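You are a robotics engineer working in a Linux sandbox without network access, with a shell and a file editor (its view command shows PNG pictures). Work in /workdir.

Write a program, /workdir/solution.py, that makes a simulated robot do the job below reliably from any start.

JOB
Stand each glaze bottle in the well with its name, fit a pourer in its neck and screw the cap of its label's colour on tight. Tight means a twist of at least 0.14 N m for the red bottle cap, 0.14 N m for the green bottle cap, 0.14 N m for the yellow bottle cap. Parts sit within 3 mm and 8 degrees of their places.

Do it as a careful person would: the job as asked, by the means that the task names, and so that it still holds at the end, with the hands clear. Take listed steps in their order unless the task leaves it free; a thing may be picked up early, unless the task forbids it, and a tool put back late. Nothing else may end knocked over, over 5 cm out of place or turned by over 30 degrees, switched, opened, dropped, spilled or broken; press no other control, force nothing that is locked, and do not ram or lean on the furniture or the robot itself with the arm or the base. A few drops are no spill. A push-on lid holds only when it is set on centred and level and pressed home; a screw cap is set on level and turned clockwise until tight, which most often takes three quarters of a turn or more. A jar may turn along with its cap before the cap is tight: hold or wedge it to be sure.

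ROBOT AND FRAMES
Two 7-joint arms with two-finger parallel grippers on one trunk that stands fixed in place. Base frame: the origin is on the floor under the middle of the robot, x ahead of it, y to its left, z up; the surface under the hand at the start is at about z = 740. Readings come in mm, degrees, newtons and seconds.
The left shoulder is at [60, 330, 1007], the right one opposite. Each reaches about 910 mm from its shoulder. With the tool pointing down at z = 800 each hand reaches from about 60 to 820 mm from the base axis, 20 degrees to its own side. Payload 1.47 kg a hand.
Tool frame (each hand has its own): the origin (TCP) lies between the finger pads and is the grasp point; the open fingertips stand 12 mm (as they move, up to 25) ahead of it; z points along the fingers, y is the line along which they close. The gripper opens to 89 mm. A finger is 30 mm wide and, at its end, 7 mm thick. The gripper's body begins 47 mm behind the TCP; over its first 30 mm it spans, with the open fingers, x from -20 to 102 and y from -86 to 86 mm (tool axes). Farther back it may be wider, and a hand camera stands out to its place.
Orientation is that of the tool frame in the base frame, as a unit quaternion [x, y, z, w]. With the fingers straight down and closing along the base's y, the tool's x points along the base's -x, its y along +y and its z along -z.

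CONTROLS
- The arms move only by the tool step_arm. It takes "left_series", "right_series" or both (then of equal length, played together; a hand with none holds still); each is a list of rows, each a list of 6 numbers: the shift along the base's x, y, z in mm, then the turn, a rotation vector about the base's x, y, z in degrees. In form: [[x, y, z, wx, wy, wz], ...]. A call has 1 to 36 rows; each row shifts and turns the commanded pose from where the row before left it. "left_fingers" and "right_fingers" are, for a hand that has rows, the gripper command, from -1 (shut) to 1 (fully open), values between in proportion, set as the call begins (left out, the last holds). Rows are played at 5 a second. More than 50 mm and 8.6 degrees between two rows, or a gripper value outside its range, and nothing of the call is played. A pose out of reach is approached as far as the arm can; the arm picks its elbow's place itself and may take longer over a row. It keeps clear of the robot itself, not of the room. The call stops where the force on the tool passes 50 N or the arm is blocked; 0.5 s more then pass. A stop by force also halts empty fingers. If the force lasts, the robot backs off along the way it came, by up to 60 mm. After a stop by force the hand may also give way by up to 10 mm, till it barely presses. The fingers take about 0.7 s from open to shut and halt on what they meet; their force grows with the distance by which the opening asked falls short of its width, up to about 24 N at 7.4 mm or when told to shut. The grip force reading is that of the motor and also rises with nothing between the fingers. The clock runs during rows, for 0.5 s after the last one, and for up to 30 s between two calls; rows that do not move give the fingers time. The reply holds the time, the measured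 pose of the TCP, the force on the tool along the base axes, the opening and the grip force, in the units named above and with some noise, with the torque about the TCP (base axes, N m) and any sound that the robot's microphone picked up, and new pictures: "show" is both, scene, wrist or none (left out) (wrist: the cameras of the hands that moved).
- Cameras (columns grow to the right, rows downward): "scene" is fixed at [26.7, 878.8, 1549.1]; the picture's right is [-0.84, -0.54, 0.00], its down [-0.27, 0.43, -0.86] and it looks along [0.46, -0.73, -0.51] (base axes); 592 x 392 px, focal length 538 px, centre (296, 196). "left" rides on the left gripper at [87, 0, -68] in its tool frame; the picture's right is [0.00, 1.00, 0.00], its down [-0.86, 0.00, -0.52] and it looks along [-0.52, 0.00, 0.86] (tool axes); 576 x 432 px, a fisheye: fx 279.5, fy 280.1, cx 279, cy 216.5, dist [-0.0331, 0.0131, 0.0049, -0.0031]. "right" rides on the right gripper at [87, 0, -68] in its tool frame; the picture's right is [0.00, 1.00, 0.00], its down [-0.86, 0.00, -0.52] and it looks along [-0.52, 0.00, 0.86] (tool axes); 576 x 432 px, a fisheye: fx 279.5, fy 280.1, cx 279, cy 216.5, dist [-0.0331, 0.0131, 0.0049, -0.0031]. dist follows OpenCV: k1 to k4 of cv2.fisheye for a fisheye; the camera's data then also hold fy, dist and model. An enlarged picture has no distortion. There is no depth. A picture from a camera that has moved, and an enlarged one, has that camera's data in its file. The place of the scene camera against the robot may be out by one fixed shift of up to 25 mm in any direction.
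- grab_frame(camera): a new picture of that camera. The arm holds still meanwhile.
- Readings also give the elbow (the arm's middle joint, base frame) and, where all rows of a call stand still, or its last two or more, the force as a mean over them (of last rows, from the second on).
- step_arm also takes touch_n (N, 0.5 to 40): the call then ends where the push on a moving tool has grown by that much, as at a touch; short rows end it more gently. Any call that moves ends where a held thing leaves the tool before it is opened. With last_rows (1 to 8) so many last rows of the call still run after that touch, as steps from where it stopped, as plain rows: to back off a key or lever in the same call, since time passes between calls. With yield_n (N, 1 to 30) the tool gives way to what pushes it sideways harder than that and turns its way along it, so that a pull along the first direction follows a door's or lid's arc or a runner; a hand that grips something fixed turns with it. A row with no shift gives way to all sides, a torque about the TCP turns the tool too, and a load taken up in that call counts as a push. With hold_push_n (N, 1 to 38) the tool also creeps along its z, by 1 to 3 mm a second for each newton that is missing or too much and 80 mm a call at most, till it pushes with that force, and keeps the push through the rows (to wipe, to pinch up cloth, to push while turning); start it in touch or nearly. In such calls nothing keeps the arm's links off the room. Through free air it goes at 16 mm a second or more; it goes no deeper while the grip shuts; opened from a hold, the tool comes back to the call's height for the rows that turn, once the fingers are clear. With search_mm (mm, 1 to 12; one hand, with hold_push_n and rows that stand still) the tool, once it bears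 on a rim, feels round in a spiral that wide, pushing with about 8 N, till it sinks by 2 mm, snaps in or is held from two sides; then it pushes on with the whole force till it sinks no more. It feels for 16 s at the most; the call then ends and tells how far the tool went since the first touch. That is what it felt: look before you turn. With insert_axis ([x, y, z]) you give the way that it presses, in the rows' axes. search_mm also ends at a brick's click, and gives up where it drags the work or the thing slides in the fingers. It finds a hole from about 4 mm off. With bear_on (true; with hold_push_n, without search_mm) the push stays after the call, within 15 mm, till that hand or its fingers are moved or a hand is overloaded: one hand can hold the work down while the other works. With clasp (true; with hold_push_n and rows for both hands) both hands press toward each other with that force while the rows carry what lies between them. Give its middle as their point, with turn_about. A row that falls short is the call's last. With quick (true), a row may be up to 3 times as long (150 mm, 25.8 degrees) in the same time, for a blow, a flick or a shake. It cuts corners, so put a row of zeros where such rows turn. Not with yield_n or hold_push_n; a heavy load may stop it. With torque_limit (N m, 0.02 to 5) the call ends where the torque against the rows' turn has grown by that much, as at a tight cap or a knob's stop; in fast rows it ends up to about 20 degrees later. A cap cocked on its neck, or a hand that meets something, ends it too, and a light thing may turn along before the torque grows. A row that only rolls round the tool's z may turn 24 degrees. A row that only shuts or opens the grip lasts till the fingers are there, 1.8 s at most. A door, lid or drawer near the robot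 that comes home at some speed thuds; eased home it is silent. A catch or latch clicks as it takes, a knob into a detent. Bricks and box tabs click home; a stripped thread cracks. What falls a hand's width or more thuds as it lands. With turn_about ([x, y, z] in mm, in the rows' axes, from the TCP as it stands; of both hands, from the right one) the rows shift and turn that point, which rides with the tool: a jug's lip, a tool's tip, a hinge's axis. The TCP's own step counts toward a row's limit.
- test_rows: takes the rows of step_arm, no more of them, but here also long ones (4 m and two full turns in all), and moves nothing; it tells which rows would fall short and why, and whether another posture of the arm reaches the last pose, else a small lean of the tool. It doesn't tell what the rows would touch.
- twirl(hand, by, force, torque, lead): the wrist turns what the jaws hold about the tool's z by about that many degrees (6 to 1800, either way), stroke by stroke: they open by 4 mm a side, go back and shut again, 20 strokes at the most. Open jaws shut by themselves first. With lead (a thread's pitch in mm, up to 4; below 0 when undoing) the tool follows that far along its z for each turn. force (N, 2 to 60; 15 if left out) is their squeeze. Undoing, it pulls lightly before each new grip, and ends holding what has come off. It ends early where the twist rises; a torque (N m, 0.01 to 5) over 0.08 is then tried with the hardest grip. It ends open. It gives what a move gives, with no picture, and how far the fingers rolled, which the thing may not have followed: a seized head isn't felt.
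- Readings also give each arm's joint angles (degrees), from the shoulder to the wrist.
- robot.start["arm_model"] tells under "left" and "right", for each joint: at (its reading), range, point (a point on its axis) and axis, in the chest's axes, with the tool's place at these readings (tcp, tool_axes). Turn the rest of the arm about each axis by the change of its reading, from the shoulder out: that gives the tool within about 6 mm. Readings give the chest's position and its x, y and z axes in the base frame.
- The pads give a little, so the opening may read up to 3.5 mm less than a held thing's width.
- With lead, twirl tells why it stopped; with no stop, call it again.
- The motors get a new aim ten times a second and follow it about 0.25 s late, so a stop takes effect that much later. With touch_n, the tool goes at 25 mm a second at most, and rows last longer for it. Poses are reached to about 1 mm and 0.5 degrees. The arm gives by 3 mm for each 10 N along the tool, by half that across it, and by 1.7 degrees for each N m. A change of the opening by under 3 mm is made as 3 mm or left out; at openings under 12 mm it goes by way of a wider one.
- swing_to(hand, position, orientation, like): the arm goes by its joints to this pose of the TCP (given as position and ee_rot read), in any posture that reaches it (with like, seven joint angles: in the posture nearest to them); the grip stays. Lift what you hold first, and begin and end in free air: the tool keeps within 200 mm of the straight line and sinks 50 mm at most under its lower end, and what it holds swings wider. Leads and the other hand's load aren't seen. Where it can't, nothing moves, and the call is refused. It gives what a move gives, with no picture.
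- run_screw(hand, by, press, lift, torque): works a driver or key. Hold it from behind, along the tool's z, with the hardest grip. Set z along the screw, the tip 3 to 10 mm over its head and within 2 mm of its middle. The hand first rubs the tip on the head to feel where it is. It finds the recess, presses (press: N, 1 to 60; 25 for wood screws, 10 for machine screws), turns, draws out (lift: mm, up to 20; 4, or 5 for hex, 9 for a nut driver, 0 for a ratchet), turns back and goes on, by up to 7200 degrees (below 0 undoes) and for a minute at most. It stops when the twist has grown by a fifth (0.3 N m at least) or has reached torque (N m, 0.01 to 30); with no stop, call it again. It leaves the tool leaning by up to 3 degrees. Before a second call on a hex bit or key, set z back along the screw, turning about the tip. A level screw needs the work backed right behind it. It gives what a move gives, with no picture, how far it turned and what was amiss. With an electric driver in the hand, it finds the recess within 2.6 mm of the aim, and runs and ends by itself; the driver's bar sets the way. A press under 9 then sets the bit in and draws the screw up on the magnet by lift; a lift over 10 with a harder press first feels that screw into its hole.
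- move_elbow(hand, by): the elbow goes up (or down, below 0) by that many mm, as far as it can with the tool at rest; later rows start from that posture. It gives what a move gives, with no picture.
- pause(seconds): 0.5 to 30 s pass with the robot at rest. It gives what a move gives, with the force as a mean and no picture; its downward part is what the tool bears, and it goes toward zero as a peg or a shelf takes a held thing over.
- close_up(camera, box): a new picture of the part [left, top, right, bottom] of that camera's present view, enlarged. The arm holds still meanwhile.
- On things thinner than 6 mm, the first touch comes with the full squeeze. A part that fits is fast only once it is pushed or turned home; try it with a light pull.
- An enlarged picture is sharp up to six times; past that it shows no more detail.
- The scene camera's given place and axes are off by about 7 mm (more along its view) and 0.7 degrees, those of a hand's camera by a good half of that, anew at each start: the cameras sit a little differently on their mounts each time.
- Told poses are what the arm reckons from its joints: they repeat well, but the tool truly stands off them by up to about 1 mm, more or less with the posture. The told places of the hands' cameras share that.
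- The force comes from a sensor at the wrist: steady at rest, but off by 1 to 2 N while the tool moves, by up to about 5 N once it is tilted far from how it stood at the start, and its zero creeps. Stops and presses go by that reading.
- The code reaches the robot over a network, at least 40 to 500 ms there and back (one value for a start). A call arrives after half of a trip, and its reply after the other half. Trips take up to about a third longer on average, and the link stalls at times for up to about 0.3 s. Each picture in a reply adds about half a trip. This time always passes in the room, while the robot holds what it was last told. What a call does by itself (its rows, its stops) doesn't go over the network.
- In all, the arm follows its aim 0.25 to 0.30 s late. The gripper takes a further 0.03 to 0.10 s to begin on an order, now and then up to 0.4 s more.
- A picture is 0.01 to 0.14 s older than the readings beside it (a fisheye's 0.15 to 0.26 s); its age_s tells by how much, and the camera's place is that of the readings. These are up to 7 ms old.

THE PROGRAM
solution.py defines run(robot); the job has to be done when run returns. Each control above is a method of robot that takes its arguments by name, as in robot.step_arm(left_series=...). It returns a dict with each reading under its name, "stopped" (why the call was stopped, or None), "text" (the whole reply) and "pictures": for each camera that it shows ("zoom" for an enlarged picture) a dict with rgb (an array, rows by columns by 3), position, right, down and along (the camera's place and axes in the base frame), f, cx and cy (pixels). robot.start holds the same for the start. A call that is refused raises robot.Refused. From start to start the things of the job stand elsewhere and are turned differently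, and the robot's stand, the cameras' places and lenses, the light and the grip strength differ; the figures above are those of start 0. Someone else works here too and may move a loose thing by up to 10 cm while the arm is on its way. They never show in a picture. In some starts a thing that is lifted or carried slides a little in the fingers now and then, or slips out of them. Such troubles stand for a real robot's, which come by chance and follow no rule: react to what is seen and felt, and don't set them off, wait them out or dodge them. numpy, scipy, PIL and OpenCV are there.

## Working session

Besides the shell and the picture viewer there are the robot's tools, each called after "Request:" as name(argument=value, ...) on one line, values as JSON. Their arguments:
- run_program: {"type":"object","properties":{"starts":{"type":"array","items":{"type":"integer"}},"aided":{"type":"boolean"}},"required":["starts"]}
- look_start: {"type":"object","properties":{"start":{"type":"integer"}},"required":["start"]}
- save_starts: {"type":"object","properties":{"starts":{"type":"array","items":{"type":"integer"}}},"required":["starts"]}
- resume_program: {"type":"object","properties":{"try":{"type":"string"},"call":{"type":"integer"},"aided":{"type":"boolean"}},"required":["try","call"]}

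Start 0 reads:
clock: 0.0
left_position: [379.1, 97.6, 1081.7]
left_ee_rot: [0.001, 1.0, 0.0, 0.0]
left_wrist_force: [0.0, 0.0, 0.0]
left_moment: [0.0, 0.0, 0.0]
left_width: 88.8
left_grasp_force: 0.2
left_joint angles: [57.4, -17.3, -18.0, 114.8, -5.3, 81.7, -139.2]
left_elbow: [52.0, 371.8, 1301.9]
right_position: [406.5, -220.7, 1089.8]
right_ee_rot: [-0.001, 1.0, -0.001, -0.001]
right_wrist_force: [0.0, 0.0, 0.0]
right_moment: [0.0, 0.0, 0.0]
right_width: 88.8
right_grasp_force: 0.0
right_joint angles: [78.7, -34.8, -43.8, 117.3, -23.3, 89.5, -139.4]
right_elbow: [69.2, -470.9, 1268.8]
chest position: [0.0, 0.1, 1007.1]
chest axes: [[1.0, 0.0004, 0.0], [-0.0004, 1.0, 0.0], [0.0, 0.0, 1.0]]
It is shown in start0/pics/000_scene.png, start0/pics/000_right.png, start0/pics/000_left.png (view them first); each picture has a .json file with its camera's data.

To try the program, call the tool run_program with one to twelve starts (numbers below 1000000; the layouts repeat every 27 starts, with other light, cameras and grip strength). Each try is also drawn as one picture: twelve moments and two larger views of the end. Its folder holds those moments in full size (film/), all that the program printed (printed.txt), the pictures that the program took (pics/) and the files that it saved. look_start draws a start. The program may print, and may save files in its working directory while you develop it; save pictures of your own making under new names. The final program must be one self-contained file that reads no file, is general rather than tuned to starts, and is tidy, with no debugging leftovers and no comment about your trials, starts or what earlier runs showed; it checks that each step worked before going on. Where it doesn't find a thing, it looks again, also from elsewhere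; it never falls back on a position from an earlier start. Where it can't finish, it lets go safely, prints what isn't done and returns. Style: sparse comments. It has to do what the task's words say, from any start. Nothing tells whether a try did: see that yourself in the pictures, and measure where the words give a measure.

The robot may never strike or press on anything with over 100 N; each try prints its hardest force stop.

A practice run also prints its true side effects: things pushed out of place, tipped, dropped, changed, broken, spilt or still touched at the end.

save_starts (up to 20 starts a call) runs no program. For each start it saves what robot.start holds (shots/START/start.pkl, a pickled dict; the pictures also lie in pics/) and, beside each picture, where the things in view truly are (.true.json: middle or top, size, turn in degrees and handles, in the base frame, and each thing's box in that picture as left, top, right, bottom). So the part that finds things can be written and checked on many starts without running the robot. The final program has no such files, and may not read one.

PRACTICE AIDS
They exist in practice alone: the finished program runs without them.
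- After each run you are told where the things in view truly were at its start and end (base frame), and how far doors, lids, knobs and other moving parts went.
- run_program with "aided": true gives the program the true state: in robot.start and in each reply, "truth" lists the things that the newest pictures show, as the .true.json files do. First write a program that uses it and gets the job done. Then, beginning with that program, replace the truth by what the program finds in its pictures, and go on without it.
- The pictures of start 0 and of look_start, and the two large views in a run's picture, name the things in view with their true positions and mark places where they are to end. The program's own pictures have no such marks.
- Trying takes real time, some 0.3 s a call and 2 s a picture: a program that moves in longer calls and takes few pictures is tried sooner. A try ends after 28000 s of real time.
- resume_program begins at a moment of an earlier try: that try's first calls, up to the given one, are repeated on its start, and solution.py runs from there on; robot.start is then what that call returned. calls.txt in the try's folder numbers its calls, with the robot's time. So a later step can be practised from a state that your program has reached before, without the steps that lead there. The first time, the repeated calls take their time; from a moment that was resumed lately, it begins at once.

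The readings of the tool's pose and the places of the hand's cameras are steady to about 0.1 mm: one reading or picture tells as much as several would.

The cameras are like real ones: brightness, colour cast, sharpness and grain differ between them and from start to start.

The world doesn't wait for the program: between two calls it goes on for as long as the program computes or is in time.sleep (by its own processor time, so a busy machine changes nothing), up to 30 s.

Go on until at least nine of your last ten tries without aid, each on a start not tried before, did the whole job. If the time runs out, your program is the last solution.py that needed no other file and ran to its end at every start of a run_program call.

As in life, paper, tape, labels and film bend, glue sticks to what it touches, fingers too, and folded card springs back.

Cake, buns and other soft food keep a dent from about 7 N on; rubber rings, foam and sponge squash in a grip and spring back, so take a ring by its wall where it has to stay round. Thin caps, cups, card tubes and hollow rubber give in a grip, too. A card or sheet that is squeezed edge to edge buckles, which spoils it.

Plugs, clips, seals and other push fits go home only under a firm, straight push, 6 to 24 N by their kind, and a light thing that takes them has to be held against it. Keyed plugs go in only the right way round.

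```bash
cd /workdir; ls -laR . | head -50; cat start0/pics/*.json; nproc; free -g; python3 -c "import cv2, scipy, numpy; print(cv2.__version__, scipy.__version__, numpy.__version__)"; pip list 2>/dev/null
```

```text
.:
total 16
drwxr-xr-x  4 agent agent 4096 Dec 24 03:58 .
drwxr-xr-x 22 root  root  4096 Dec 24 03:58 ..
drwxr-xr-x  2 agent agent 4096 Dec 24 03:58 pics
drwxr-xr-x  3 agent agent 4096 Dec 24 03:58 start0

./pics:
total 8
drwxr-xr-x 2 agent agent 4096 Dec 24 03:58 .
drwxr-xr-x 4 agent agent 4096 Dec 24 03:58 ..

./start0:
total 12
drwxr-xr-x 3 agent agent 4096 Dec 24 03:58 .
drwxr-xr-x 4 agent agent 4096 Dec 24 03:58 ..
drwxr-xr-x 2 agent agent 4096 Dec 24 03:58 pics

./start0/pics:
total 1084
drwxr-xr-x 2 agent agent   4096 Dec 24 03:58 .
drwxr-xr-x 3 agent agent   4096 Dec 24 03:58 ..
-rw-r--r-- 1 agent agent    270 Jan  1  1970 000_left.json
-rw-r--r-- 1 agent agent 352793 Jan  1  1970 000_left.png
-rw-r--r-- 1 agent agent    272 Jan  1  1970 000_right.json
-rw-r--r-- 1 agent agent 323722 Jan  1  1970 000_right.png
-rw-r--r-- 1 agent agent    196 Jan  1  1970 000_scene.json
-rw-r--r-- 1 agent agent 404339 Jan  1  1970 000_scene.png
{"position": [292.5, 98.4, 1149.2], "right": [0.002, 1.0, -0.0005], "down": [0.8557, -0.0015, 0.5174], "along": [0.5174, -0.0014, -0.8557], "f": 279.5, "cx": 279.0, "cy": 216.5, "fy": 280.1, "dist": [-0.0331, 0.0131, 0.0049, -0.0031], "model": "fisheye", "age_s": 0.201}{"position": [319.9, -221.6, 1158.1], "right": [-0.0021, 1.0, -0.0009], "down": [0.8566, 0.0022, 0.5159], "along": [0.5159, 0.0003, -0.8566], "f": 279.5, "cx": 279.0, "cy": 216.5, "fy": 280.1, "dist": [-0.0331, 0.0131, 0.0049, -0.0031], "model": "fisheye", "age_s": 0.217}{"position": [26.7, 878.8, 1549.1], "right": [-0.8434, -0.5373, 0.0], "down": [-0.2732, 0.4288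, -0.8611], "along": [0.4627, -0.7262, -0.5085], "f": 538.5, "cx": 296.0, "cy": 196.0, "age_s": 0.079}2
               total        used        free      shared  buff/cache   available
Mem:               3           0           3           0           0           3
Swap:              0           0           0
4.12.0 1.16.1 2.3.5
```

View /workdir/start0/pics/000_scene.png

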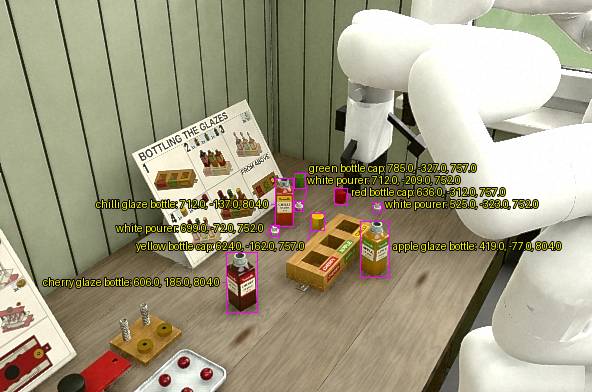

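View /workdir/start0/pics/000_right.png

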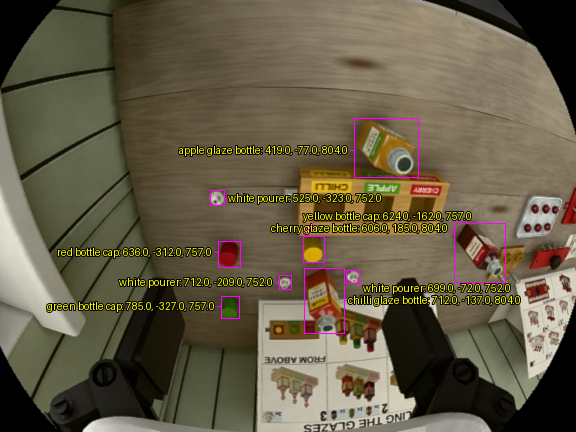

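View /workdir/start0/pics/000_left.png

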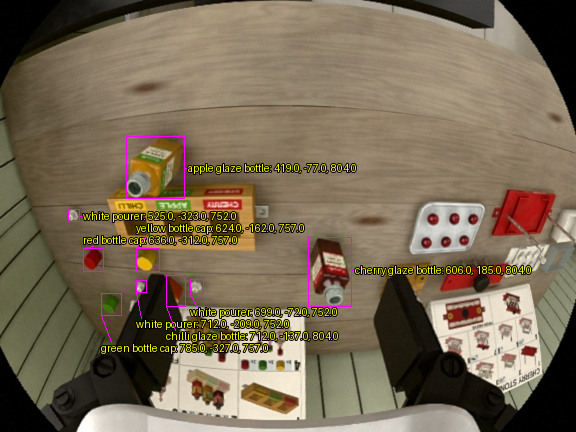

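Request:
save_starts(starts=[0,1,2,3,4,5,6,7,8,9,10,11,12,13,14,15,16,17,18,19])

```text
shots/0: start.pkl, pics/000_scene.true.json, pics/000_right.true.json, pics/000_left.true.json
shots/1: start.pkl, pics/000_scene.true.json, pics/000_right.true.json, pics/000_left.true.json
shots/2: start.pkl, pics/000_scene.true.json, pics/000_right.true.json, pics/000_left.true.json
shots/3: start.pkl, pics/000_scene.true.json, pics/000_right.true.json, pics/000_left.true.json
shots/4: start.pkl, pics/000_scene.true.json, pics/000_right.true.json, pics/000_left.true.json
shots/5: start.pkl, pics/000_scene.true.json, pics/000_right.true.json, pics/000_left.true.json
shots/6: start.pkl, pics/000_scene.true.json, pics/000_right.true.json, pics/000_left.true.json
shots/7: start.pkl, pics/000_scene.true.json, pics/000_right.true.json, pics/000_left.true.json
shots/8: start.pkl, pics/000_scene.true.json, pics/000_right.true.json, pics/000_left.true.json
shots/9: start.pkl, pics/000_scene.true.json, pics/000_right.true.json, pics/000_left.true.json
shots/10: start.pkl, pics/000_scene.true.json, pics/000_right.true.json, pics/000_left.true.json
shots/11: start.pkl, pics/000_scene.true.json, pics/000_right.true.json, pics/000_left.true.json
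shots/12: start.pkl, pics/000_scene.true.json, pics/000_right.true.json, pics/000_left.true.json
shots/13: start.pkl, pics/000_scene.true.json, pics/000_right.true.json, pics/000_left.true.json
shots/14: start.pkl, pics/000_scene.true.json, pics/000_right.true.json, pics/000_left.true.json
shots/15: start.pkl, pics/000_scene.true.json, pics/000_right.true.json, pics/000_left.true.json
shots/16: start.pkl, pics/000_scene.true.json, pics/000_right.true.json, pics/000_left.true.json
shots/17: start.pkl, pics/000_scene.true.json, pics/000_right.true.json, pics/000_left.true.json
shots/18: start.pkl, pics/000_scene.true.json, pics/000_right.true.json, pics/000_left.true.json
shots/19: start.pkl, pics/000_scene.true.json, pics/000_right.true.json, pics/000_left.true.json
```

```bash
cd /workdir; ls shots/0 shots/0/pics; cat shots/0/pics/000_scene.true.json; echo; python3 -c "
import pickle
d=pickle.load(open('shots/0/start.pkl','rb'))
for k,v in d.items():
    if k=='pictures':
        for c,p in v.items(): print(c,{a:(b if a!='rgb' else b.shape) for a,b in p.items()})
    else: print(k,repr(v))
"
```

```text
shots/0:
pics
start.pkl

shots/0/pics:
000_left.json
000_left.png
000_left.true.json
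000_right.json
000_right.png
000_right.true.json
000_scene.json
000_scene.png
000_scene.true.json
{"time_s": 0.0, "things": [{"name": "cherry glaze bottle", "centre": [606.0, 185.0, 804.0], "size": [46.0, 46.0, 128.0], "yaw": -16.0, "tilt": 0, "foot_top_z": [740.0, 868.0], "box": [226, 252, 257, 312]}, {"name": "white pourer", "centre": [699.0, -72.0, 752.0], "size": [24.0, 24.0, 24.0], "yaw": -61.0, "tilt": 0, "foot_top_z": [740.0, 764.0], "box": [270, 225, 279, 236]}, {"name": "apple glaze bottle", "centre": [419.0, -77.0, 804.0], "size": [46.0, 46.0, 128.0], "yaw": 162.0, "tilt": 0, "foot_top_z": [740.0, 868.0], "box": [360, 221, 389, 277]}, {"name": "white pourer", "centre": [712.0, -209.0, 752.0], "size": [24.0, 24.0, 24.0], "yaw": -163.0, "tilt": 0, "foot_top_z": [740.0, 764.0], "box": [294, 201, 303, 211]}, {"name": "chilli glaze bottle", "centre": [712.0, -137.0, 804.0], "size": [46.0, 46.0, 128.0], "yaw": -55.0, "tilt": 0, "foot_top_z": [740.0, 868.0], "box": [275, 178, 293, 226]}, {"name": "white pourer", "centre": [525.0, -323.0, 752.0], "size": [24.0, 24.0, 24.0], "yaw": 59.0, "tilt": 0, "foot_top_z": [740.0, 764.0], "box": [373, 202, 381, 212]}, {"name": "red bottle cap", "centre": [636.0, -312.0, 757.0], "size": [34.0, 34.0, 35.0], "yaw": -153.0, "tilt": 0, "foot_top_z": [740.0, 775.0], "box": [334, 188, 347, 204]}, {"name": "green bottle cap", "centre": [785.0, -327.0, 757.0], "size": [34.0, 34.0, 35.0], "yaw": 59.0, "tilt": 0, "foot_top_z": [740.0, 775.0], "box": [294, 173, 305, 188]}, {"name": "yellow bottle cap", "centre": [624.0, -162.0, 757.0], "size": [34.0, 34.0, 35.0], "yaw": 22.0, "tilt": 0, "foot_top_z": [740.0, 775.0], "box": [311, 213, 324, 230]}]}
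stopped None
text 'clock: 0.0\nleft_position: [379.1, 97.6, 1081.7]\nleft_ee_rot: [0.001, 1.0, 0.0, 0.0]\nleft_wrist_force: [0.0, 0.0, 0.0]\nleft_moment: [0.0, 0.0, 0.0]\nleft_width: 88.8\nleft_grasp_force: 0.2\nleft_joint angles: [57.4, -17.3, -18.0, 114.8, -5.3, 81.7, -139.2]\nleft_elbow: [52.0, 371.8, 1301.9]\nright_position: [406.5, -220.7, 1089.8]\nright_ee_rot: [-0.001, 1.0, -0.001, -0.001]\nright_wrist_force: [0.0, 0.0, 0.0]\nright_moment: [0.0, 0.0, 0.0]\nright_width: 88.8\nright_grasp_force: 0.0\nright_joint angles: [78.7, -34.8, -43.8, 117.3, -23.3, 89.5, -139.4]\nright_elbow: [69.2, -470.9, 1268.8]\nchest position: [0.0, 0.1, 1007.1]\nchest axes: [[1.0, 0.0004, 0.0], [-0.0004, 1.0, 0.0], [0.0, 0.0, 1.0]]'
clock 0.0
left_position [379.1, 97.6, 1081.7]
left_ee_rot [0.001, 1.0, 0.0, 0.0]
left_wrist_force [0.0, 0.0, 0.0]
left_moment [0.0, 0.0, 0.0]
left_width 88.8
left_grasp_force 0.2
left_joint angles [57.4, -17.3, -18.0, 114.8, -5.3, 81.7, -139.2]
left_elbow [52.0, 371.8, 1301.9]
right_position [406.5, -220.7, 1089.8]
right_ee_rot [-0.001, 1.0, -0.001, -0.001]
right_wrist_force [0.0, 0.0, 0.0]
right_moment [0.0, 0.0, 0.0]
right_width 88.8
right_grasp_force 0.0
right_joint angles [78.7, -34.8, -43.8, 117.3, -23.3, 89.5, -139.4]
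right_elbow [69.2, -470.9, 1268.8]
chest position [0.0, 0.1, 1007.1]
chest axes [[1.0, 0.0004, 0.0], [-0.0004, 1.0, 0.0], [0.0, 0.0, 1.0]]
scene {'position': array([  26.7,  878.8, 1549.1]), 'right': array([-0.8434, -0.5373,  0.    ]), 'down': array([-0.2732,  0.4288, -0.8611]), 'along': array([ 0.4627, -0.7262, -0.5085]), 'f': 538.5, 'cx': 296.0, 'cy': 196.0, 'age_s': 0.079, 'rgb': (392, 592, 3)}
right {'position': array([ 319.9, -221.6, 1158.1]), 'right': array([-2.1e-03,  1.0e+00, -9.0e-04]), 'down': array([0.8566, 0.0022, 0.5159]), 'along': array([ 5.159e-01,  3.000e-04, -8.566e-01]), 'f': 279.5, 'cx': 279.0, 'cy': 216.5, 'fy': 280.1, 'dist': array([-0.0331,  0.0131,  0.0049, -0.0031]), 'model': 'fisheye', 'age_s': 0.217, 'rgb': (432, 576, 3)}
left {'position': array([ 292.5,   98.4, 1149.2]), 'right': array([ 2.e-03,  1.e+00, -5.e-04]), 'down': array([ 0.8557, -0.0015,  0.5174]), 'along': array([ 0.5174, -0.0014, -0.8557]), 'f': 279.5, 'cx': 279.0, 'cy': 216.5, 'fy': 280.1, 'dist': array([-0.0331,  0.0131,  0.0049, -0.0031]), 'model': 'fisheye', 'age_s': 0.201, 'rgb': (432, 576, 3)}
arm_model {'left': {'at': [57.42, -17.25, -17.97, 114.79, -5.29, 81.65, -139.15], 'range': [[-175.0, 175.0], [-116.0, 118.0], [-175.0, 175.0], [-3.0, 181.0], [-175.0, 175.0], [-95.0, 178.0], [-175.0, 175.0]], 'point': [[60.0, 330.0, 0.0], [60.0, 330.0, 0.0], [13.2, 403.2, 279.8], [52.5, 371.8, 294.6], [321.5, 147.6, 321.6], [321.5, 147.6, 321.6], [378.9, 97.7, 224.6]], 'axis': [[0.0, 0.0, -1.0], [0.8426, 0.5385, 0.0], [0.1597, -0.2499, -0.955], [0.6429, 0.7605, -0.0915], [-0.7471, 0.6489, 0.1443], [0.6558, 0.755, -0.0002], [-0.0006, 0.0008, 1.0]], 'slides': [False, False, False, False, False, False, False], 'tcp': [379.0, 97.6, 74.8], 'tool_axes': [[-1.0, 0.0022, -0.0006], [0.0022, 1.0,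 -0.0008], [0.0006, -0.0008, -1.0]]}, 'right': {'at': [78.67, -34.82, -43.81, 117.33, -23.3, 89.47, -139.41], 'range': [[-175.0, 175.0], [-116.0, 118.0], [-175.0, 175.0], [-3.0, 181.0], [-175.0, 175.0], [-95.0, 178.0], [-175.0, 175.0]], 'point': [[60.0, -330.0, 0.0], [60.0, -330.0, 0.0], [27.1, -494.1, 240.5], [68.9, -470.7, 262.2], [349.1, -270.1, 329.6], [349.1, -270.1, 329.6], [406.5, -220.6, 232.5]], 'axis': [[0.0, 0.0, 1.0], [-0.9805, 0.1965, 0.0], [-0.1122, -0.5599, 0.8209], [-0.5958, 0.6991, 0.3954], [0.758, 0.6522, -0.0108], [-0.6522, 0.758, -0.0001], [-0.0012, -0.0012, -1.0]], 'slides': [False, False, False, False, False, False, False], 'tcp': [406.4, -220.8, 82.7], 'tool_axes': [[-1.0, -0.0022, 0.0012], [-0.0022, 1.0, -0.0012], [-0.0012, -0.0012, -1.0]]}}
```

Request:
save_starts(starts=[20,21,22,23,24,25,26,27,28,29,30,31,32,33,34,35,36,37,38,39])

```text
shots/20: start.pkl, pics/000_scene.true.json, pics/000_right.true.json, pics/000_left.true.json
shots/21: start.pkl, pics/000_scene.true.json, pics/000_right.true.json, pics/000_left.true.json
shots/22: start.pkl, pics/000_scene.true.json, pics/000_right.true.json, pics/000_left.true.json
shots/23: start.pkl, pics/000_scene.true.json, pics/000_right.true.json, pics/000_left.true.json
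shots/24: start.pkl, pics/000_scene.true.json, pics/000_right.true.json, pics/000_left.true.json
shots/25: start.pkl, pics/000_scene.true.json, pics/000_right.true.json, pics/000_left.true.json
shots/26: start.pkl, pics/000_scene.true.json, pics/000_right.true.json, pics/000_left.true.json
shots/27: start.pkl, pics/000_scene.true.json, pics/000_right.true.json, pics/000_left.true.json
shots/28: start.pkl, pics/000_scene.true.json, pics/000_right.true.json, pics/000_left.true.json
shots/29: start.pkl, pics/000_scene.true.json, pics/000_right.true.json, pics/000_left.true.json
shots/30: start.pkl, pics/000_scene.true.json, pics/000_right.true.json, pics/000_left.true.json
shots/31: start.pkl, pics/000_scene.true.json, pics/000_right.true.json, pics/000_left.true.json
shots/32: start.pkl, pics/000_scene.true.json, pics/000_right.true.json, pics/000_left.true.json
shots/33: start.pkl, pics/000_scene.true.json, pics/000_right.true.json, pics/000_left.true.json
shots/34: start.pkl, pics/000_scene.true.json, pics/000_right.true.json, pics/000_left.true.json
shots/35: start.pkl, pics/000_scene.true.json, pics/000_right.true.json, pics/000_left.true.json
shots/36: start.pkl, pics/000_scene.true.json, pics/000_right.true.json, pics/000_left.true.json
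shots/37: start.pkl, pics/000_scene.true.json, pics/000_right.true.json, pics/000_left.true.json
shots/38: start.pkl, pics/000_scene.true.json, pics/000_right.true.json, pics/000_left.true.json
shots/39: start.pkl, pics/000_scene.true.json, pics/000_right.true.json, pics/000_left.true.json
```

```bash
cd /workdir; mkdir -p tmp; cat > tools.py <<'E'
import pickle, json, numpy as np, cv2
def load(s): return pickle.load(open(f'/workdir/shots/{s}/start.pkl','rb'))
def truth(s):
    out={}
    for c in ('scene','left','right'):
        for t in json.load(open(f'/workdir/shots/{s}/pics/000_{c}.true.json'))['things']:
            out[(t['name'],tuple(t.get('centre',[])))]=t
    return list(out.values())
def save(name,rgb): cv2.imwrite('/workdir/tmp/'+name,np.ascontiguousarray(rgb[...,::-1]) if rgb.ndim==3 else rgb)
def grid(ims,n):
    h=max(i.shape[0] for i in ims); w=max(i.shape[1] for i in ims)
    r=(len(ims)+n-1)//n
    G=np.zeros((r*h,n*w,3),np.uint8)
    for k,i in enumerate(ims):
        if i.ndim==2: i=np.dstack([i]*3)
        G[k//n*h:k//n*h+i.shape[0],k%n*w:k%n*w+i.shape[1]]=i
    return G
E
python3 -c "
from tools import *
for a in range(0,27,9):
    save(f'scene{a}.png',grid([load(s)['pictures']['scene']['rgb'] for s in range(a,a+9)],3))
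for s in range(28):
    d=load(s); print(s,d['left_position'],d['right_position'],d['chest position'],d['pictures']['scene']['position'])
    print('   ',' | '.join(f\"{t['name'].split()[0]} {t['centre'][0]:.0f},{t['centre'][1]:.0f},{t['foot_top_z'][0]:.0f} {t['yaw']:.0f}\" for t in truth(s)))
    print('   ',sorted(set((t['name'].split()[-1],tuple(t['size']),t['tilt']) for t in truth(s))))
"
```

```text
0 [379.1, 97.6, 1081.7] [406.5, -220.7, 1089.8] [0.0, 0.1, 1007.1] [  26.7  878.8 1549.1]
    cherry 606,185,740 -16 | white 699,-72,740 -61 | apple 419,-77,740 162 | white 712,-209,740 -163 | chilli 712,-137,740 -55 | white 525,-323,740 59 | red 636,-312,740 -153 | green 785,-327,740 59 | yellow 624,-162,740 22
    [('bottle', (46.0, 46.0, 128.0), 0), ('cap', (34.0, 34.0, 35.0), 0), ('pourer', (24.0, 24.0, 24.0), 0)]
1 [461.5, 34.0, 973.2] [460.0, -393.0, 1041.3] [0.0, 0.1, 1007.0] [ 234.3 -152.7 1712.4]
    cherry 400,39,740 -38 | white 469,-361,740 20 | apple 664,18,740 105 | white 698,-164,740 -43 | chilli 561,83,740 103 | white 618,-351,740 -141 | red 685,-385,740 109 | green 543,-492,740 -155 | yellow 612,-407,740 -27 | ripe 533,288,742 -115 | ripe 587,289,742 44 | brass 673,252,752 -90 | ripe 533,340,742 178 | coil 725,252,752 -90 | shallow 560,340,740 -90 | ripe 587,339,742 -23
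    [('bottle', (46.0, 46.0, 128.0), 0), ('cap', (34.0, 34.0, 35.0), 0), ('cherry', (24.0, 23.0, 20.0), 8), ('dish', (165.0, 115.0, 12.0), 0), ('nut', (30.0, 30.0, 15.0), 0), ('pourer', (24.0, 24.0, 24.0), 0), ('spring', (16.0, 16.0, 50.0), 0)]
2 [431.9, 165.3, 1056.6] [566.5, -335.4, 1025.3] [0.1, -0.1, 1007.0] [ 259.9  545.5 1864.7]
    cherry 779,61,740 -122 | white 795,-503,740 20 | apple 621,26,740 -85 | white 748,-481,740 -135 | chilli 631,117,740 63 | white 726,-167,740 150 | red 614,-368,740 106 | green 694,-355,740 89 | yellow 652,-95,740 88 | ripe 583,288,742 -115 | ripe 583,341,742 178 | bottling 874,-208,740 -94 | ripe 637,290,742 44 | shallow 610,340,740 -90 | ripe 637,339,742 -23 | ripe 584,393,742 111
    [('bottle', (46.0, 46.0, 128.0), 0), ('cap', (34.0, 34.0, 35.0), 0), ('cherry', (24.0, 23.0, 20.0), 8), ('dish', (165.0, 115.0, 12.0), 0), ('leaflet', (420.0, 193.0, 265.0), 0), ('pourer', (24.0, 24.0, 24.0), 0)]
3 [432.5, 163.8, 1001.2] [425.3, -182.9, 1064.6] [0.1, -0.0, 1006.9] [ 319.1   16.5 1765.1]
    cherry 358,9,740 -39 | white 401,-107,740 88 | apple 688,41,740 -49 | white 646,-268,740 -54 | chilli 550,114,740 50 | white 617,-341,740 113 | red 715,-114,740 -174 | green 692,-423,740 -54 | yellow 647,-149,740 -144 | ripe 533,338,742 -115 | ripe 587,340,742 44 | ripe 533,391,742 178 | shallow 560,390,740 -90 | brass 673,302,752 -90 | ripe 587,389,742 -23 | ripe 534,443,742 111
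    [('bottle', (46.0, 46.0, 128.0), 0), ('cap', (34.0, 34.0, 35.0), 0), ('cherry', (24.0, 23.0, 20.0), 8), ('dish', (165.0, 115.0, 12.0), 0), ('nut', (30.0, 30.0, 15.0), 0), ('pourer', (24.0, 24.0, 24.0), 0)]
4 [441.8, 137.7, 1024.6] [411.2, -212.4, 1028.9] [0.1, 0.0, 1006.9] [ 406.2 -156.  1764.8]
    cherry 740,162,740 137 | white 782,-242,740 13 | apple 719,33,740 -128 | white 421,-155,740 74 | chilli 711,-77,740 -114 | white 638,-179,740 -118 | red 719,-182,740 57 | green 844,-394,740 34 | yellow 492,-304,740 56 | ripe 583,388,742 -115 | ripe 637,390,742 44 | ripe 583,441,742 178 | brass 723,352,752 -90 | shallow 610,440,740 -90 | ripe 637,439,742 -23
    [('bottle', (46.0, 46.0, 128.0), 0), ('cap', (34.0, 34.0, 35.0), 0), ('cherry', (24.0, 23.0, 20.0), 8), ('dish', (165.0, 115.0, 12.0), 0), ('nut', (30.0, 30.0, 15.0), 0), ('pourer', (24.0, 24.0, 24.0), 0)]
5 [384.0, 77.1, 1101.5] [412.3, -210.4, 1050.3] [-0.0, -0.0, 1006.9] [ 351.5  627.1 1337.7]
    cherry 608,86,740 70 | white 422,-220,740 -78 | apple 495,-13,740 -36 | white 688,-87,740 -136 | chilli 600,215,740 150 | white 612,-370,740 -30 | red 452,-360,740 78 | green 388,-146,740 146 | yellow 475,-150,740 -1
    [('bottle', (46.0, 46.0, 128.0), 0), ('cap', (34.0, 34.0, 35.0), 0), ('pourer', (24.0, 24.0, 24.0), 0)]
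6 [576.8, 279.3, 996.3] [443.2, -131.2, 1021.9] [0.0, -0.1, 1007.2] [ 307.3   -5.2 1719.1]
    cherry 631,251,740 119 | white 707,-281,740 99 | apple 690,163,740 -65 | white 482,-89,740 -115 | chilli 505,97,740 -67 | white 656,-392,740 -145 | red 751,-185,740 142 | green 713,-107,740 175 | yellow 681,-41,740 87 | ripe 583,388,742 -115 | ripe 637,389,742 44 | brass 723,352,752 -90 | ripe 583,440,742 178 | ripe 637,439,742 -23 | shallow 610,440,740 -90 | brass 723,404,752 -90
    [('bottle', (46.0, 46.0, 128.0), 0), ('cap', (34.0, 34.0, 35.0), 0), ('cherry', (24.0, 23.0, 20.0), 8), ('dish', (165.0, 115.0, 12.0), 0), ('nut', (30.0, 30.0, 15.0), 0), ('pourer', (24.0, 24.0, 24.0), 0)]
7 [425.2, 182.9, 1040.1] [434.7, -160.1, 1044.0] [0.1, 0.0, 1007.1] [ 466.4  503.1 1425.3]
    cherry 575,153,740 5 | white 719,-156,740 107 | apple 690,78,740 141 | white 455,-169,740 -142 | chilli 786,31,740 164 | white 784,-247,740 -152 | red 661,-277,740 -179 | green 572,-342,740 -108 | yellow 703,-82,740 -40 | ripe 583,388,742 -115 | ripe 637,390,742 44 | ripe 583,441,742 178 | shallow 610,440,740 -90 | ripe 637,439,742 -23 | brass 723,352,752 -90
    [('bottle', (46.0, 46.0, 128.0), 0), ('cap', (34.0, 34.0, 35.0), 0), ('cherry', (24.0, 23.0, 20.0), 8), ('dish', (165.0, 115.0, 12.0), 0), ('nut', (30.0, 30.0, 15.0), 0), ('pourer', (24.0, 24.0, 24.0), 0)]
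8 [457.3, 71.1, 1018.7] [418.9, -271.4, 1102.8] [-0.1, 0.0, 1006.9] [ 409.2  459.9 1495.2]
    cherry 652,33,740 -153 | white 881,-469,740 84 | apple 772,26,740 -22 | white 545,-407,740 156 | chilli 452,-169,740 75 | white 676,-174,740 -142 | red 719,-241,740 7 | green 669,-119,740 174 | yellow 646,-472,740 134 | ripe 583,288,742 -115 | ripe 637,290,742 44 | ripe 583,341,742 178 | brass 723,252,752 -90 | shallow 610,340,740 -90 | ripe 637,339,742 -23 | ripe 584,393,742 111
    [('bottle', (46.0, 46.0, 128.0), 0), ('cap', (34.0, 34.0, 35.0), 0), ('cherry', (24.0, 23.0, 20.0), 8), ('dish', (165.0, 115.0, 12.0), 0), ('nut', (30.0, 30.0, 15.0), 0), ('pourer', (24.0, 24.0, 24.0), 0)]
9 [381.5, 87.9, 1095.2] [524.7, -258.3, 1004.1] [0.0, 0.1, 1006.9] [ 200.   516.8 1343.3]
    cherry 501,160,740 -178 | white 688,-451,740 78 | apple 694,-24,740 -117 | white 750,-155,740 -71 | chilli 667,192,740 -95 | white 543,-376,740 -61 | red 516,-255,740 154 | green 681,-173,740 17 | yellow 701,-357,740 -178 | bottling 921,-150,740 -91
    [('bottle', (46.0, 46.0, 128.0), 0), ('cap', (34.0, 34.0, 35.0), 0), ('leaflet', (420.0, 193.0, 265.0), 0), ('pourer', (24.0, 24.0, 24.0), 0)]
10 [435.1, 157.9, 1058.9] [454.5, -280.7, 1025.0] [0.1, -0.2, 1007.0] [ 226.4  617.  1858.4]
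    cherry 582,192,740 -154 | white 473,-125,740 71 | apple 478,166,740 -23 | white 673,-20,740 27 | chilli 718,41,740 -101 | white 699,-240,740 -139 | red 725,-297,740 -147 | green 743,-427,740 -38 | yellow 810,-391,740 98 | ripe 583,388,742 -115 | ripe 637,390,742 44 | ripe 583,441,742 178
    [('bottle', (46.0, 46.0, 128.0), 0), ('cap', (34.0, 34.0, 35.0), 0), ('cherry', (24.0, 23.0, 20.0), 8), ('pourer', (24.0, 24.0, 24.0), 0)]
11 [521.5, -29.8, 1017.0] [459.0, -413.1, 993.4] [-0.0, -0.0, 1006.9] [ 317.7  510.8 1354.6]
    cherry 693,-259,740 102 | white 615,-187,740 142 | apple 549,53,740 -101 | white 730,-583,740 159 | chilli 612,-65,740 4 | white 664,-405,740 -179 | red 409,-314,740 34 | green 563,-466,740 -143 | yellow 498,-474,740 44 | ripe 533,238,742 -115 | brass 673,202,752 -90 | ripe 587,239,742 44 | coil 725,202,752 -90 | brass 673,254,752 -90 | ripe 533,290,742 178 | peg 700,228,740 -90
    [('board', (100.0, 100.0, 26.0), 0), ('bottle', (46.0, 46.0, 128.0), 0), ('cap', (34.0, 34.0, 35.0), 0), ('cherry', (24.0, 23.0, 20.0), 8), ('nut', (30.0, 30.0, 15.0), 0), ('pourer', (24.0, 24.0, 24.0), 0), ('spring', (16.0, 16.0, 50.0), 0)]
12 [441.8, 138.8, 1061.9] [439.3, -303.5, 1026.5] [-0.0, 0.1, 1007.1] [ 445.9  587.8 1318.8]
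    cherry 610,184,740 62 | white 715,54,740 -145 | apple 690,-28,740 119 | white 789,-134,740 173 | chilli 731,-108,740 166 | white 689,-397,740 -146 | red 667,-172,740 163 | green 813,-319,740 -170 | yellow 631,-266,740 -161 | ripe 583,388,742 -115 | ripe 637,390,742 44
    [('bottle', (46.0, 46.0, 128.0), 0), ('cap', (34.0, 34.0, 35.0), 0), ('cherry', (24.0, 23.0, 20.0), 8), ('pourer', (24.0, 24.0, 24.0), 0)]
13 [433.6, 161.7, 1017.3] [395.6, -239.9, 1095.1] [-0.1, -0.1, 1007.1] [ 183.  -502.6 2127.6]
    cherry 412,72,740 -92 | white 777,-506,740 145 | apple 618,30,740 50 | white 616,-454,740 162 | chilli 611,177,740 -36 | white 503,-388,740 180 | red 655,-361,740 52 | green 391,-202,740 -7 | yellow 662,-174,740 -157 | ripe 533,288,742 -115 | ripe 587,290,742 44 | ripe 533,341,742 178 | shallow 560,340,740 -90 | ripe 587,339,742 -23 | brass 673,252,752 -90 | ripe 534,393,742 111
    [('bottle', (46.0, 46.0, 128.0), 0), ('cap', (34.0, 34.0, 35.0), 0), ('cherry', (24.0, 23.0, 20.0), 8), ('dish', (165.0, 115.0, 12.0), 0), ('nut', (30.0, 30.0, 15.0), 0), ('pourer', (24.0, 24.0, 24.0), 0)]
14 [436.9, 152.2, 995.2] [377.6, -267.2, 1064.0] [0.1, -0.2, 1007.0] [ -99.4  848.3 1379.4]
    cherry 663,109,740 56 | white 717,31,740 132 | apple 640,-117,740 -49 | white 441,-163,740 -135 | chilli 478,181,740 -138 | white 568,-419,740 99 | red 407,-366,740 -66 | green 348,-160,740 23 | yellow 651,-196,740 -29 | ripe 533,338,742 -115 | ripe 587,340,742 44 | ripe 533,391,742 178 | brass 673,302,752 -90 | shallow 560,390,740 -90 | ripe 587,389,742 -23 | brass 673,354,752 -90
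    [('bottle', (46.0, 46.0, 128.0), 0), ('cap', (34.0, 34.0, 35.0), 0), ('cherry', (24.0, 23.0, 20.0), 8), ('dish', (165.0, 115.0, 12.0), 0), ('nut', (30.0, 30.0, 15.0), 0), ('pourer', (24.0, 24.0, 24.0), 0)]
15 [488.4, 91.9, 1100.0] [382.1, -260.1, 1077.2] [0.1, 0.1, 1007.0] [ 305.7  540.4 1352.8]
    cherry 757,-78,740 -31 | white 662,51,740 96 | apple 498,33,740 12 | white 518,-254,740 -155 | chilli 549,114,740 39 | white 538,-115,740 -60 | red 691,-314,740 -110 | green 796,-303,740 116 | yellow 538,-309,740 75 | ripe 633,338,742 -115
    [('bottle', (46.0, 46.0, 128.0), 0), ('cap', (34.0, 34.0, 35.0), 0), ('cherry', (24.0, 23.0, 20.0), 8), ('pourer', (24.0, 24.0, 24.0), 0)]
16 [423.0, 187.5, 1046.0] [436.1, -157.5, 1047.8] [-0.2, -0.0, 1007.0] [ 421.9  589.9 1382.6]
    cherry 744,220,740 147 | white 678,-316,740 -31 | apple 647,185,740 65 | white 678,-85,740 -128 | chilli 567,220,740 67 | white 773,-208,740 -21 | red 749,31,740 -138 | green 637,-415,740 101 | yellow 700,-230,740 -133 | ripe 583,388,742 -115 | ripe 637,390,742 44 | ripe 583,441,742 178 | shallow 610,440,740 -90 | ripe 637,439,742 -23 | brass 723,352,752 -90
    [('bottle', (46.0, 46.0, 128.0), 0), ('cap', (34.0, 34.0, 35.0), 0), ('cherry', (24.0, 23.0, 20.0), 8), ('dish', (165.0, 115.0, 12.0), 0), ('nut', (30.0, 30.0, 15.0), 0), ('pourer', (24.0, 24.0, 24.0), 0)]
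17 [366.7, 137.7, 1084.2] [504.2, -260.9, 1007.8] [0.0, -0.0, 1006.9] [ 143.3  735.9 1712.1]
    cherry 669,187,740 -11 | white 594,-68,740 -7 | apple 667,-11,740 -58 | white 625,-279,740 96 | chilli 392,167,740 75 | white 639,-431,740 -101 | red 634,-191,740 -13 | green 519,-340,740 -164 | yellow 694,-211,740 -116 | bottling 849,-87,740 -90 | ripe 533,388,742 -115
    [('bottle', (46.0, 46.0, 128.0), 0), ('cap', (34.0, 34.0, 35.0), 0), ('cherry', (24.0, 23.0, 20.0), 8), ('leaflet', (420.0, 193.0, 265.0), 0), ('pourer', (24.0, 24.0, 24.0), 0)]
18 [423.3, 187.4, 1044.7] [369.5, -129.5, 1084.2] [0.0, -0.2, 1006.9] [ 222.5 -455.4 1590.6]
    cherry 695,224,740 -28 | white 578,-385,740 94 | apple 622,67,740 174 | white 640,-6,740 -145 | chilli 569,290,740 -54 | white 686,-367,740 180 | red 595,-225,740 59 | green 680,-269,740 8 | yellow 386,-356,740 -166 | ripe 533,388,742 -115 | ripe 587,390,742 44 | ripe 533,441,742 178 | brass 673,352,752 -90 | shallow 560,440,740 -90 | ripe 587,439,742 -23 | brass 673,404,752 -90
    [('bottle', (46.0, 46.0, 128.0), 0), ('cap', (34.0, 34.0, 35.0), 0), ('cherry', (24.0, 23.0, 20.0), 8), ('dish', (165.0, 115.0, 12.0), 0), ('nut', (30.0, 30.0, 15.0), 0), ('pourer', (24.0, 24.0, 24.0), 0)]
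19 [379.7, 96.6, 1093.8] [411.4, -211.8, 1068.7] [-0.1, 0.0, 1007.0] [ 161.2  755.5 1628.6]
    cherry 799,-34,740 -89 | white 526,-174,740 -132 | apple 601,157,740 138 | white 494,-407,740 -137 | chilli 669,45,740 -91 | white 870,-498,740 -86 | red 729,-117,740 -36 | green 762,-234,740 98 | yellow 762,-472,740 94
    [('bottle', (46.0, 46.0, 128.0), 0), ('cap', (34.0, 34.0, 35.0), 0), ('pourer', (24.0, 24.0, 24.0), 0)]
20 [367.9, 133.6, 1081.3] [417.2, -201.0, 1074.6] [-0.2, 0.0, 1006.9] [ 277.   870.3 1550.6]
    cherry 674,123,740 -164 | white 916,-290,740 16 | apple 627,244,740 166 | white 671,-246,740 3 | chilli 758,55,740 72 | white 559,-444,740 -27 | red 683,-54,740 68 | green 420,-210,740 -87 | yellow 587,-278,740 -117
    [('bottle', (46.0, 46.0, 128.0), 0), ('cap', (34.0, 34.0, 35.0), 0), ('pourer', (24.0, 24.0, 24.0), 0)]
21 [368.1, 130.9, 1075.1] [567.6, -348.6, 1011.2] [0.1, -0.1, 1006.9] [ 315.   557.6 1821. ]
    cherry 785,157,740 93 | white 525,-165,740 -83 | apple 563,121,740 140 | white 780,-69,740 -5 | chilli 683,40,740 -60 | white 666,-331,740 86 | red 521,-368,740 124 | green 723,-97,740 -61 | yellow 637,-435,740 15
    [('bottle', (46.0, 46.0, 128.0), 0), ('cap', (34.0, 34.0, 35.0), 0), ('pourer', (24.0, 24.0, 24.0), 0)]
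22 [386.7, 56.6, 1062.4] [384.9, -353.3, 1103.1] [-0.1, 0.0, 1006.9] [ 320.8  435.9 1381.8]
    cherry 563,-74,740 -71 | white 586,-277,740 1 | apple 727,-354,740 -179 | white 806,-155,740 62 | chilli 720,147,740 -16 | white 769,-296,740 54 | red 570,-368,740 -118 | green 850,-375,740 -35 | yellow 639,-467,740 -10
    [('bottle', (46.0, 46.0, 128.0), 0), ('cap', (34.0, 34.0, 35.0), 0), ('pourer', (24.0, 24.0, 24.0), 0)]
23 [390.1, -33.5, 1093.1] [472.2, -449.6, 1101.2] [0.0, 0.2, 1007.0] [ 372.8  308.3 1562.9]
    cherry 706,-158,740 -25 | white 629,-396,740 -158 | apple 778,-291,740 -49 | white 684,-52,740 -40 | chilli 616,25,740 43 | white 653,-271,740 -9 | red 543,-452,740 -61 | green 557,-529,740 78 | yellow 843,-575,740 -126
    [('bottle', (46.0, 46.0, 128.0), 0), ('cap', (34.0, 34.0, 35.0), 0), ('pourer', (24.0, 24.0, 24.0), 0)]
24 [429.7, 172.2, 1077.4] [446.1, -123.5, 1036.9] [0.0, 0.0, 1006.9] [ 376.7  618.1 1400.8]
    cherry 530,155,740 -18 | white 726,-304,740 -116 | apple 672,218,740 -178 | white 765,2,740 -6 | chilli 682,152,740 -10 | white 726,-170,740 120 | red 457,-229,740 90 | green 583,-254,740 -75 | yellow 691,-85,740 -79 | ripe 583,388,742 -115 | ripe 637,389,742 44 | ripe 583,440,742 178
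    [('bottle', (46.0, 46.0, 128.0), 0), ('cap', (34.0, 34.0, 35.0), 0), ('cherry', (24.0, 23.0, 20.0), 8), ('pourer', (24.0, 24.0, 24.0), 0)]
25 [444.3, 129.3, 1001.7] [426.4, -181.0, 1071.6] [0.1, -0.2, 1007.1] [ 392.5  618.7 1360.9]
    cherry 468,189,740 -87 | white 631,-314,740 -102 | apple 660,195,740 -118 | white 676,-70,740 47 | chilli 678,-137,740 -157 | white 489,-248,740 -117 | red 688,-331,740 134 | green 666,-237,740 48 | yellow 767,-37,740 88 | ripe 583,388,742 -115 | ripe 637,390,742 44 | ripe 583,441,742 178 | brass 723,352,752 -90 | shallow 610,440,740 -90 | ripe 637,439,742 -23
    [('bottle', (46.0, 46.0, 128.0), 0), ('cap', (34.0, 34.0, 35.0), 0), ('cherry', (24.0, 23.0, 20.0), 8), ('dish', (165.0, 115.0, 12.0), 0), ('nut', (30.0, 30.0, 15.0), 0), ('pourer', (24.0, 24.0, 24.0), 0)]
26 [439.3, 145.4, 1052.9] [415.1, -204.2, 1014.6] [-0.1, -0.1, 1007.2] [ 441.5  483.1 1539. ]
    cherry 700,-44,740 32 | white 765,-194,740 -19 | apple 681,92,740 40 | white 560,-260,740 -121 | chilli 773,176,740 101 | white 570,-413,740 -4 | red 768,-340,740 102 | green 855,-426,740 70 | yellow 721,-123,740 25 | ripe 583,388,742 -115 | ripe 637,390,742 44 | ripe 583,441,742 178
    [('bottle', (46.0, 46.0, 128.0), 0), ('cap', (34.0, 34.0, 35.0), 0), ('cherry', (24.0, 23.0, 20.0), 8), ('pourer', (24.0, 24.0, 24.0), 0)]
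27 [376.1, 109.7, 1086.1] [405.8, -222.5, 1102.5] [0.1, 0.1, 1007.0] [ 365.2  667.8 1381.1]
    cherry 606,185,740 -16 | white 699,-72,740 -61 | apple 419,-77,740 162 | white 712,-209,740 -163 | chilli 712,-137,740 -55 | white 525,-323,740 59 | red 636,-312,740 -153 | green 785,-327,740 59 | yellow 624,-162,740 22
    [('bottle', (46.0, 46.0, 128.0), 0), ('cap', (34.0, 34.0, 35.0), 0), ('pourer', (24.0, 24.0, 24.0), 0)]
```

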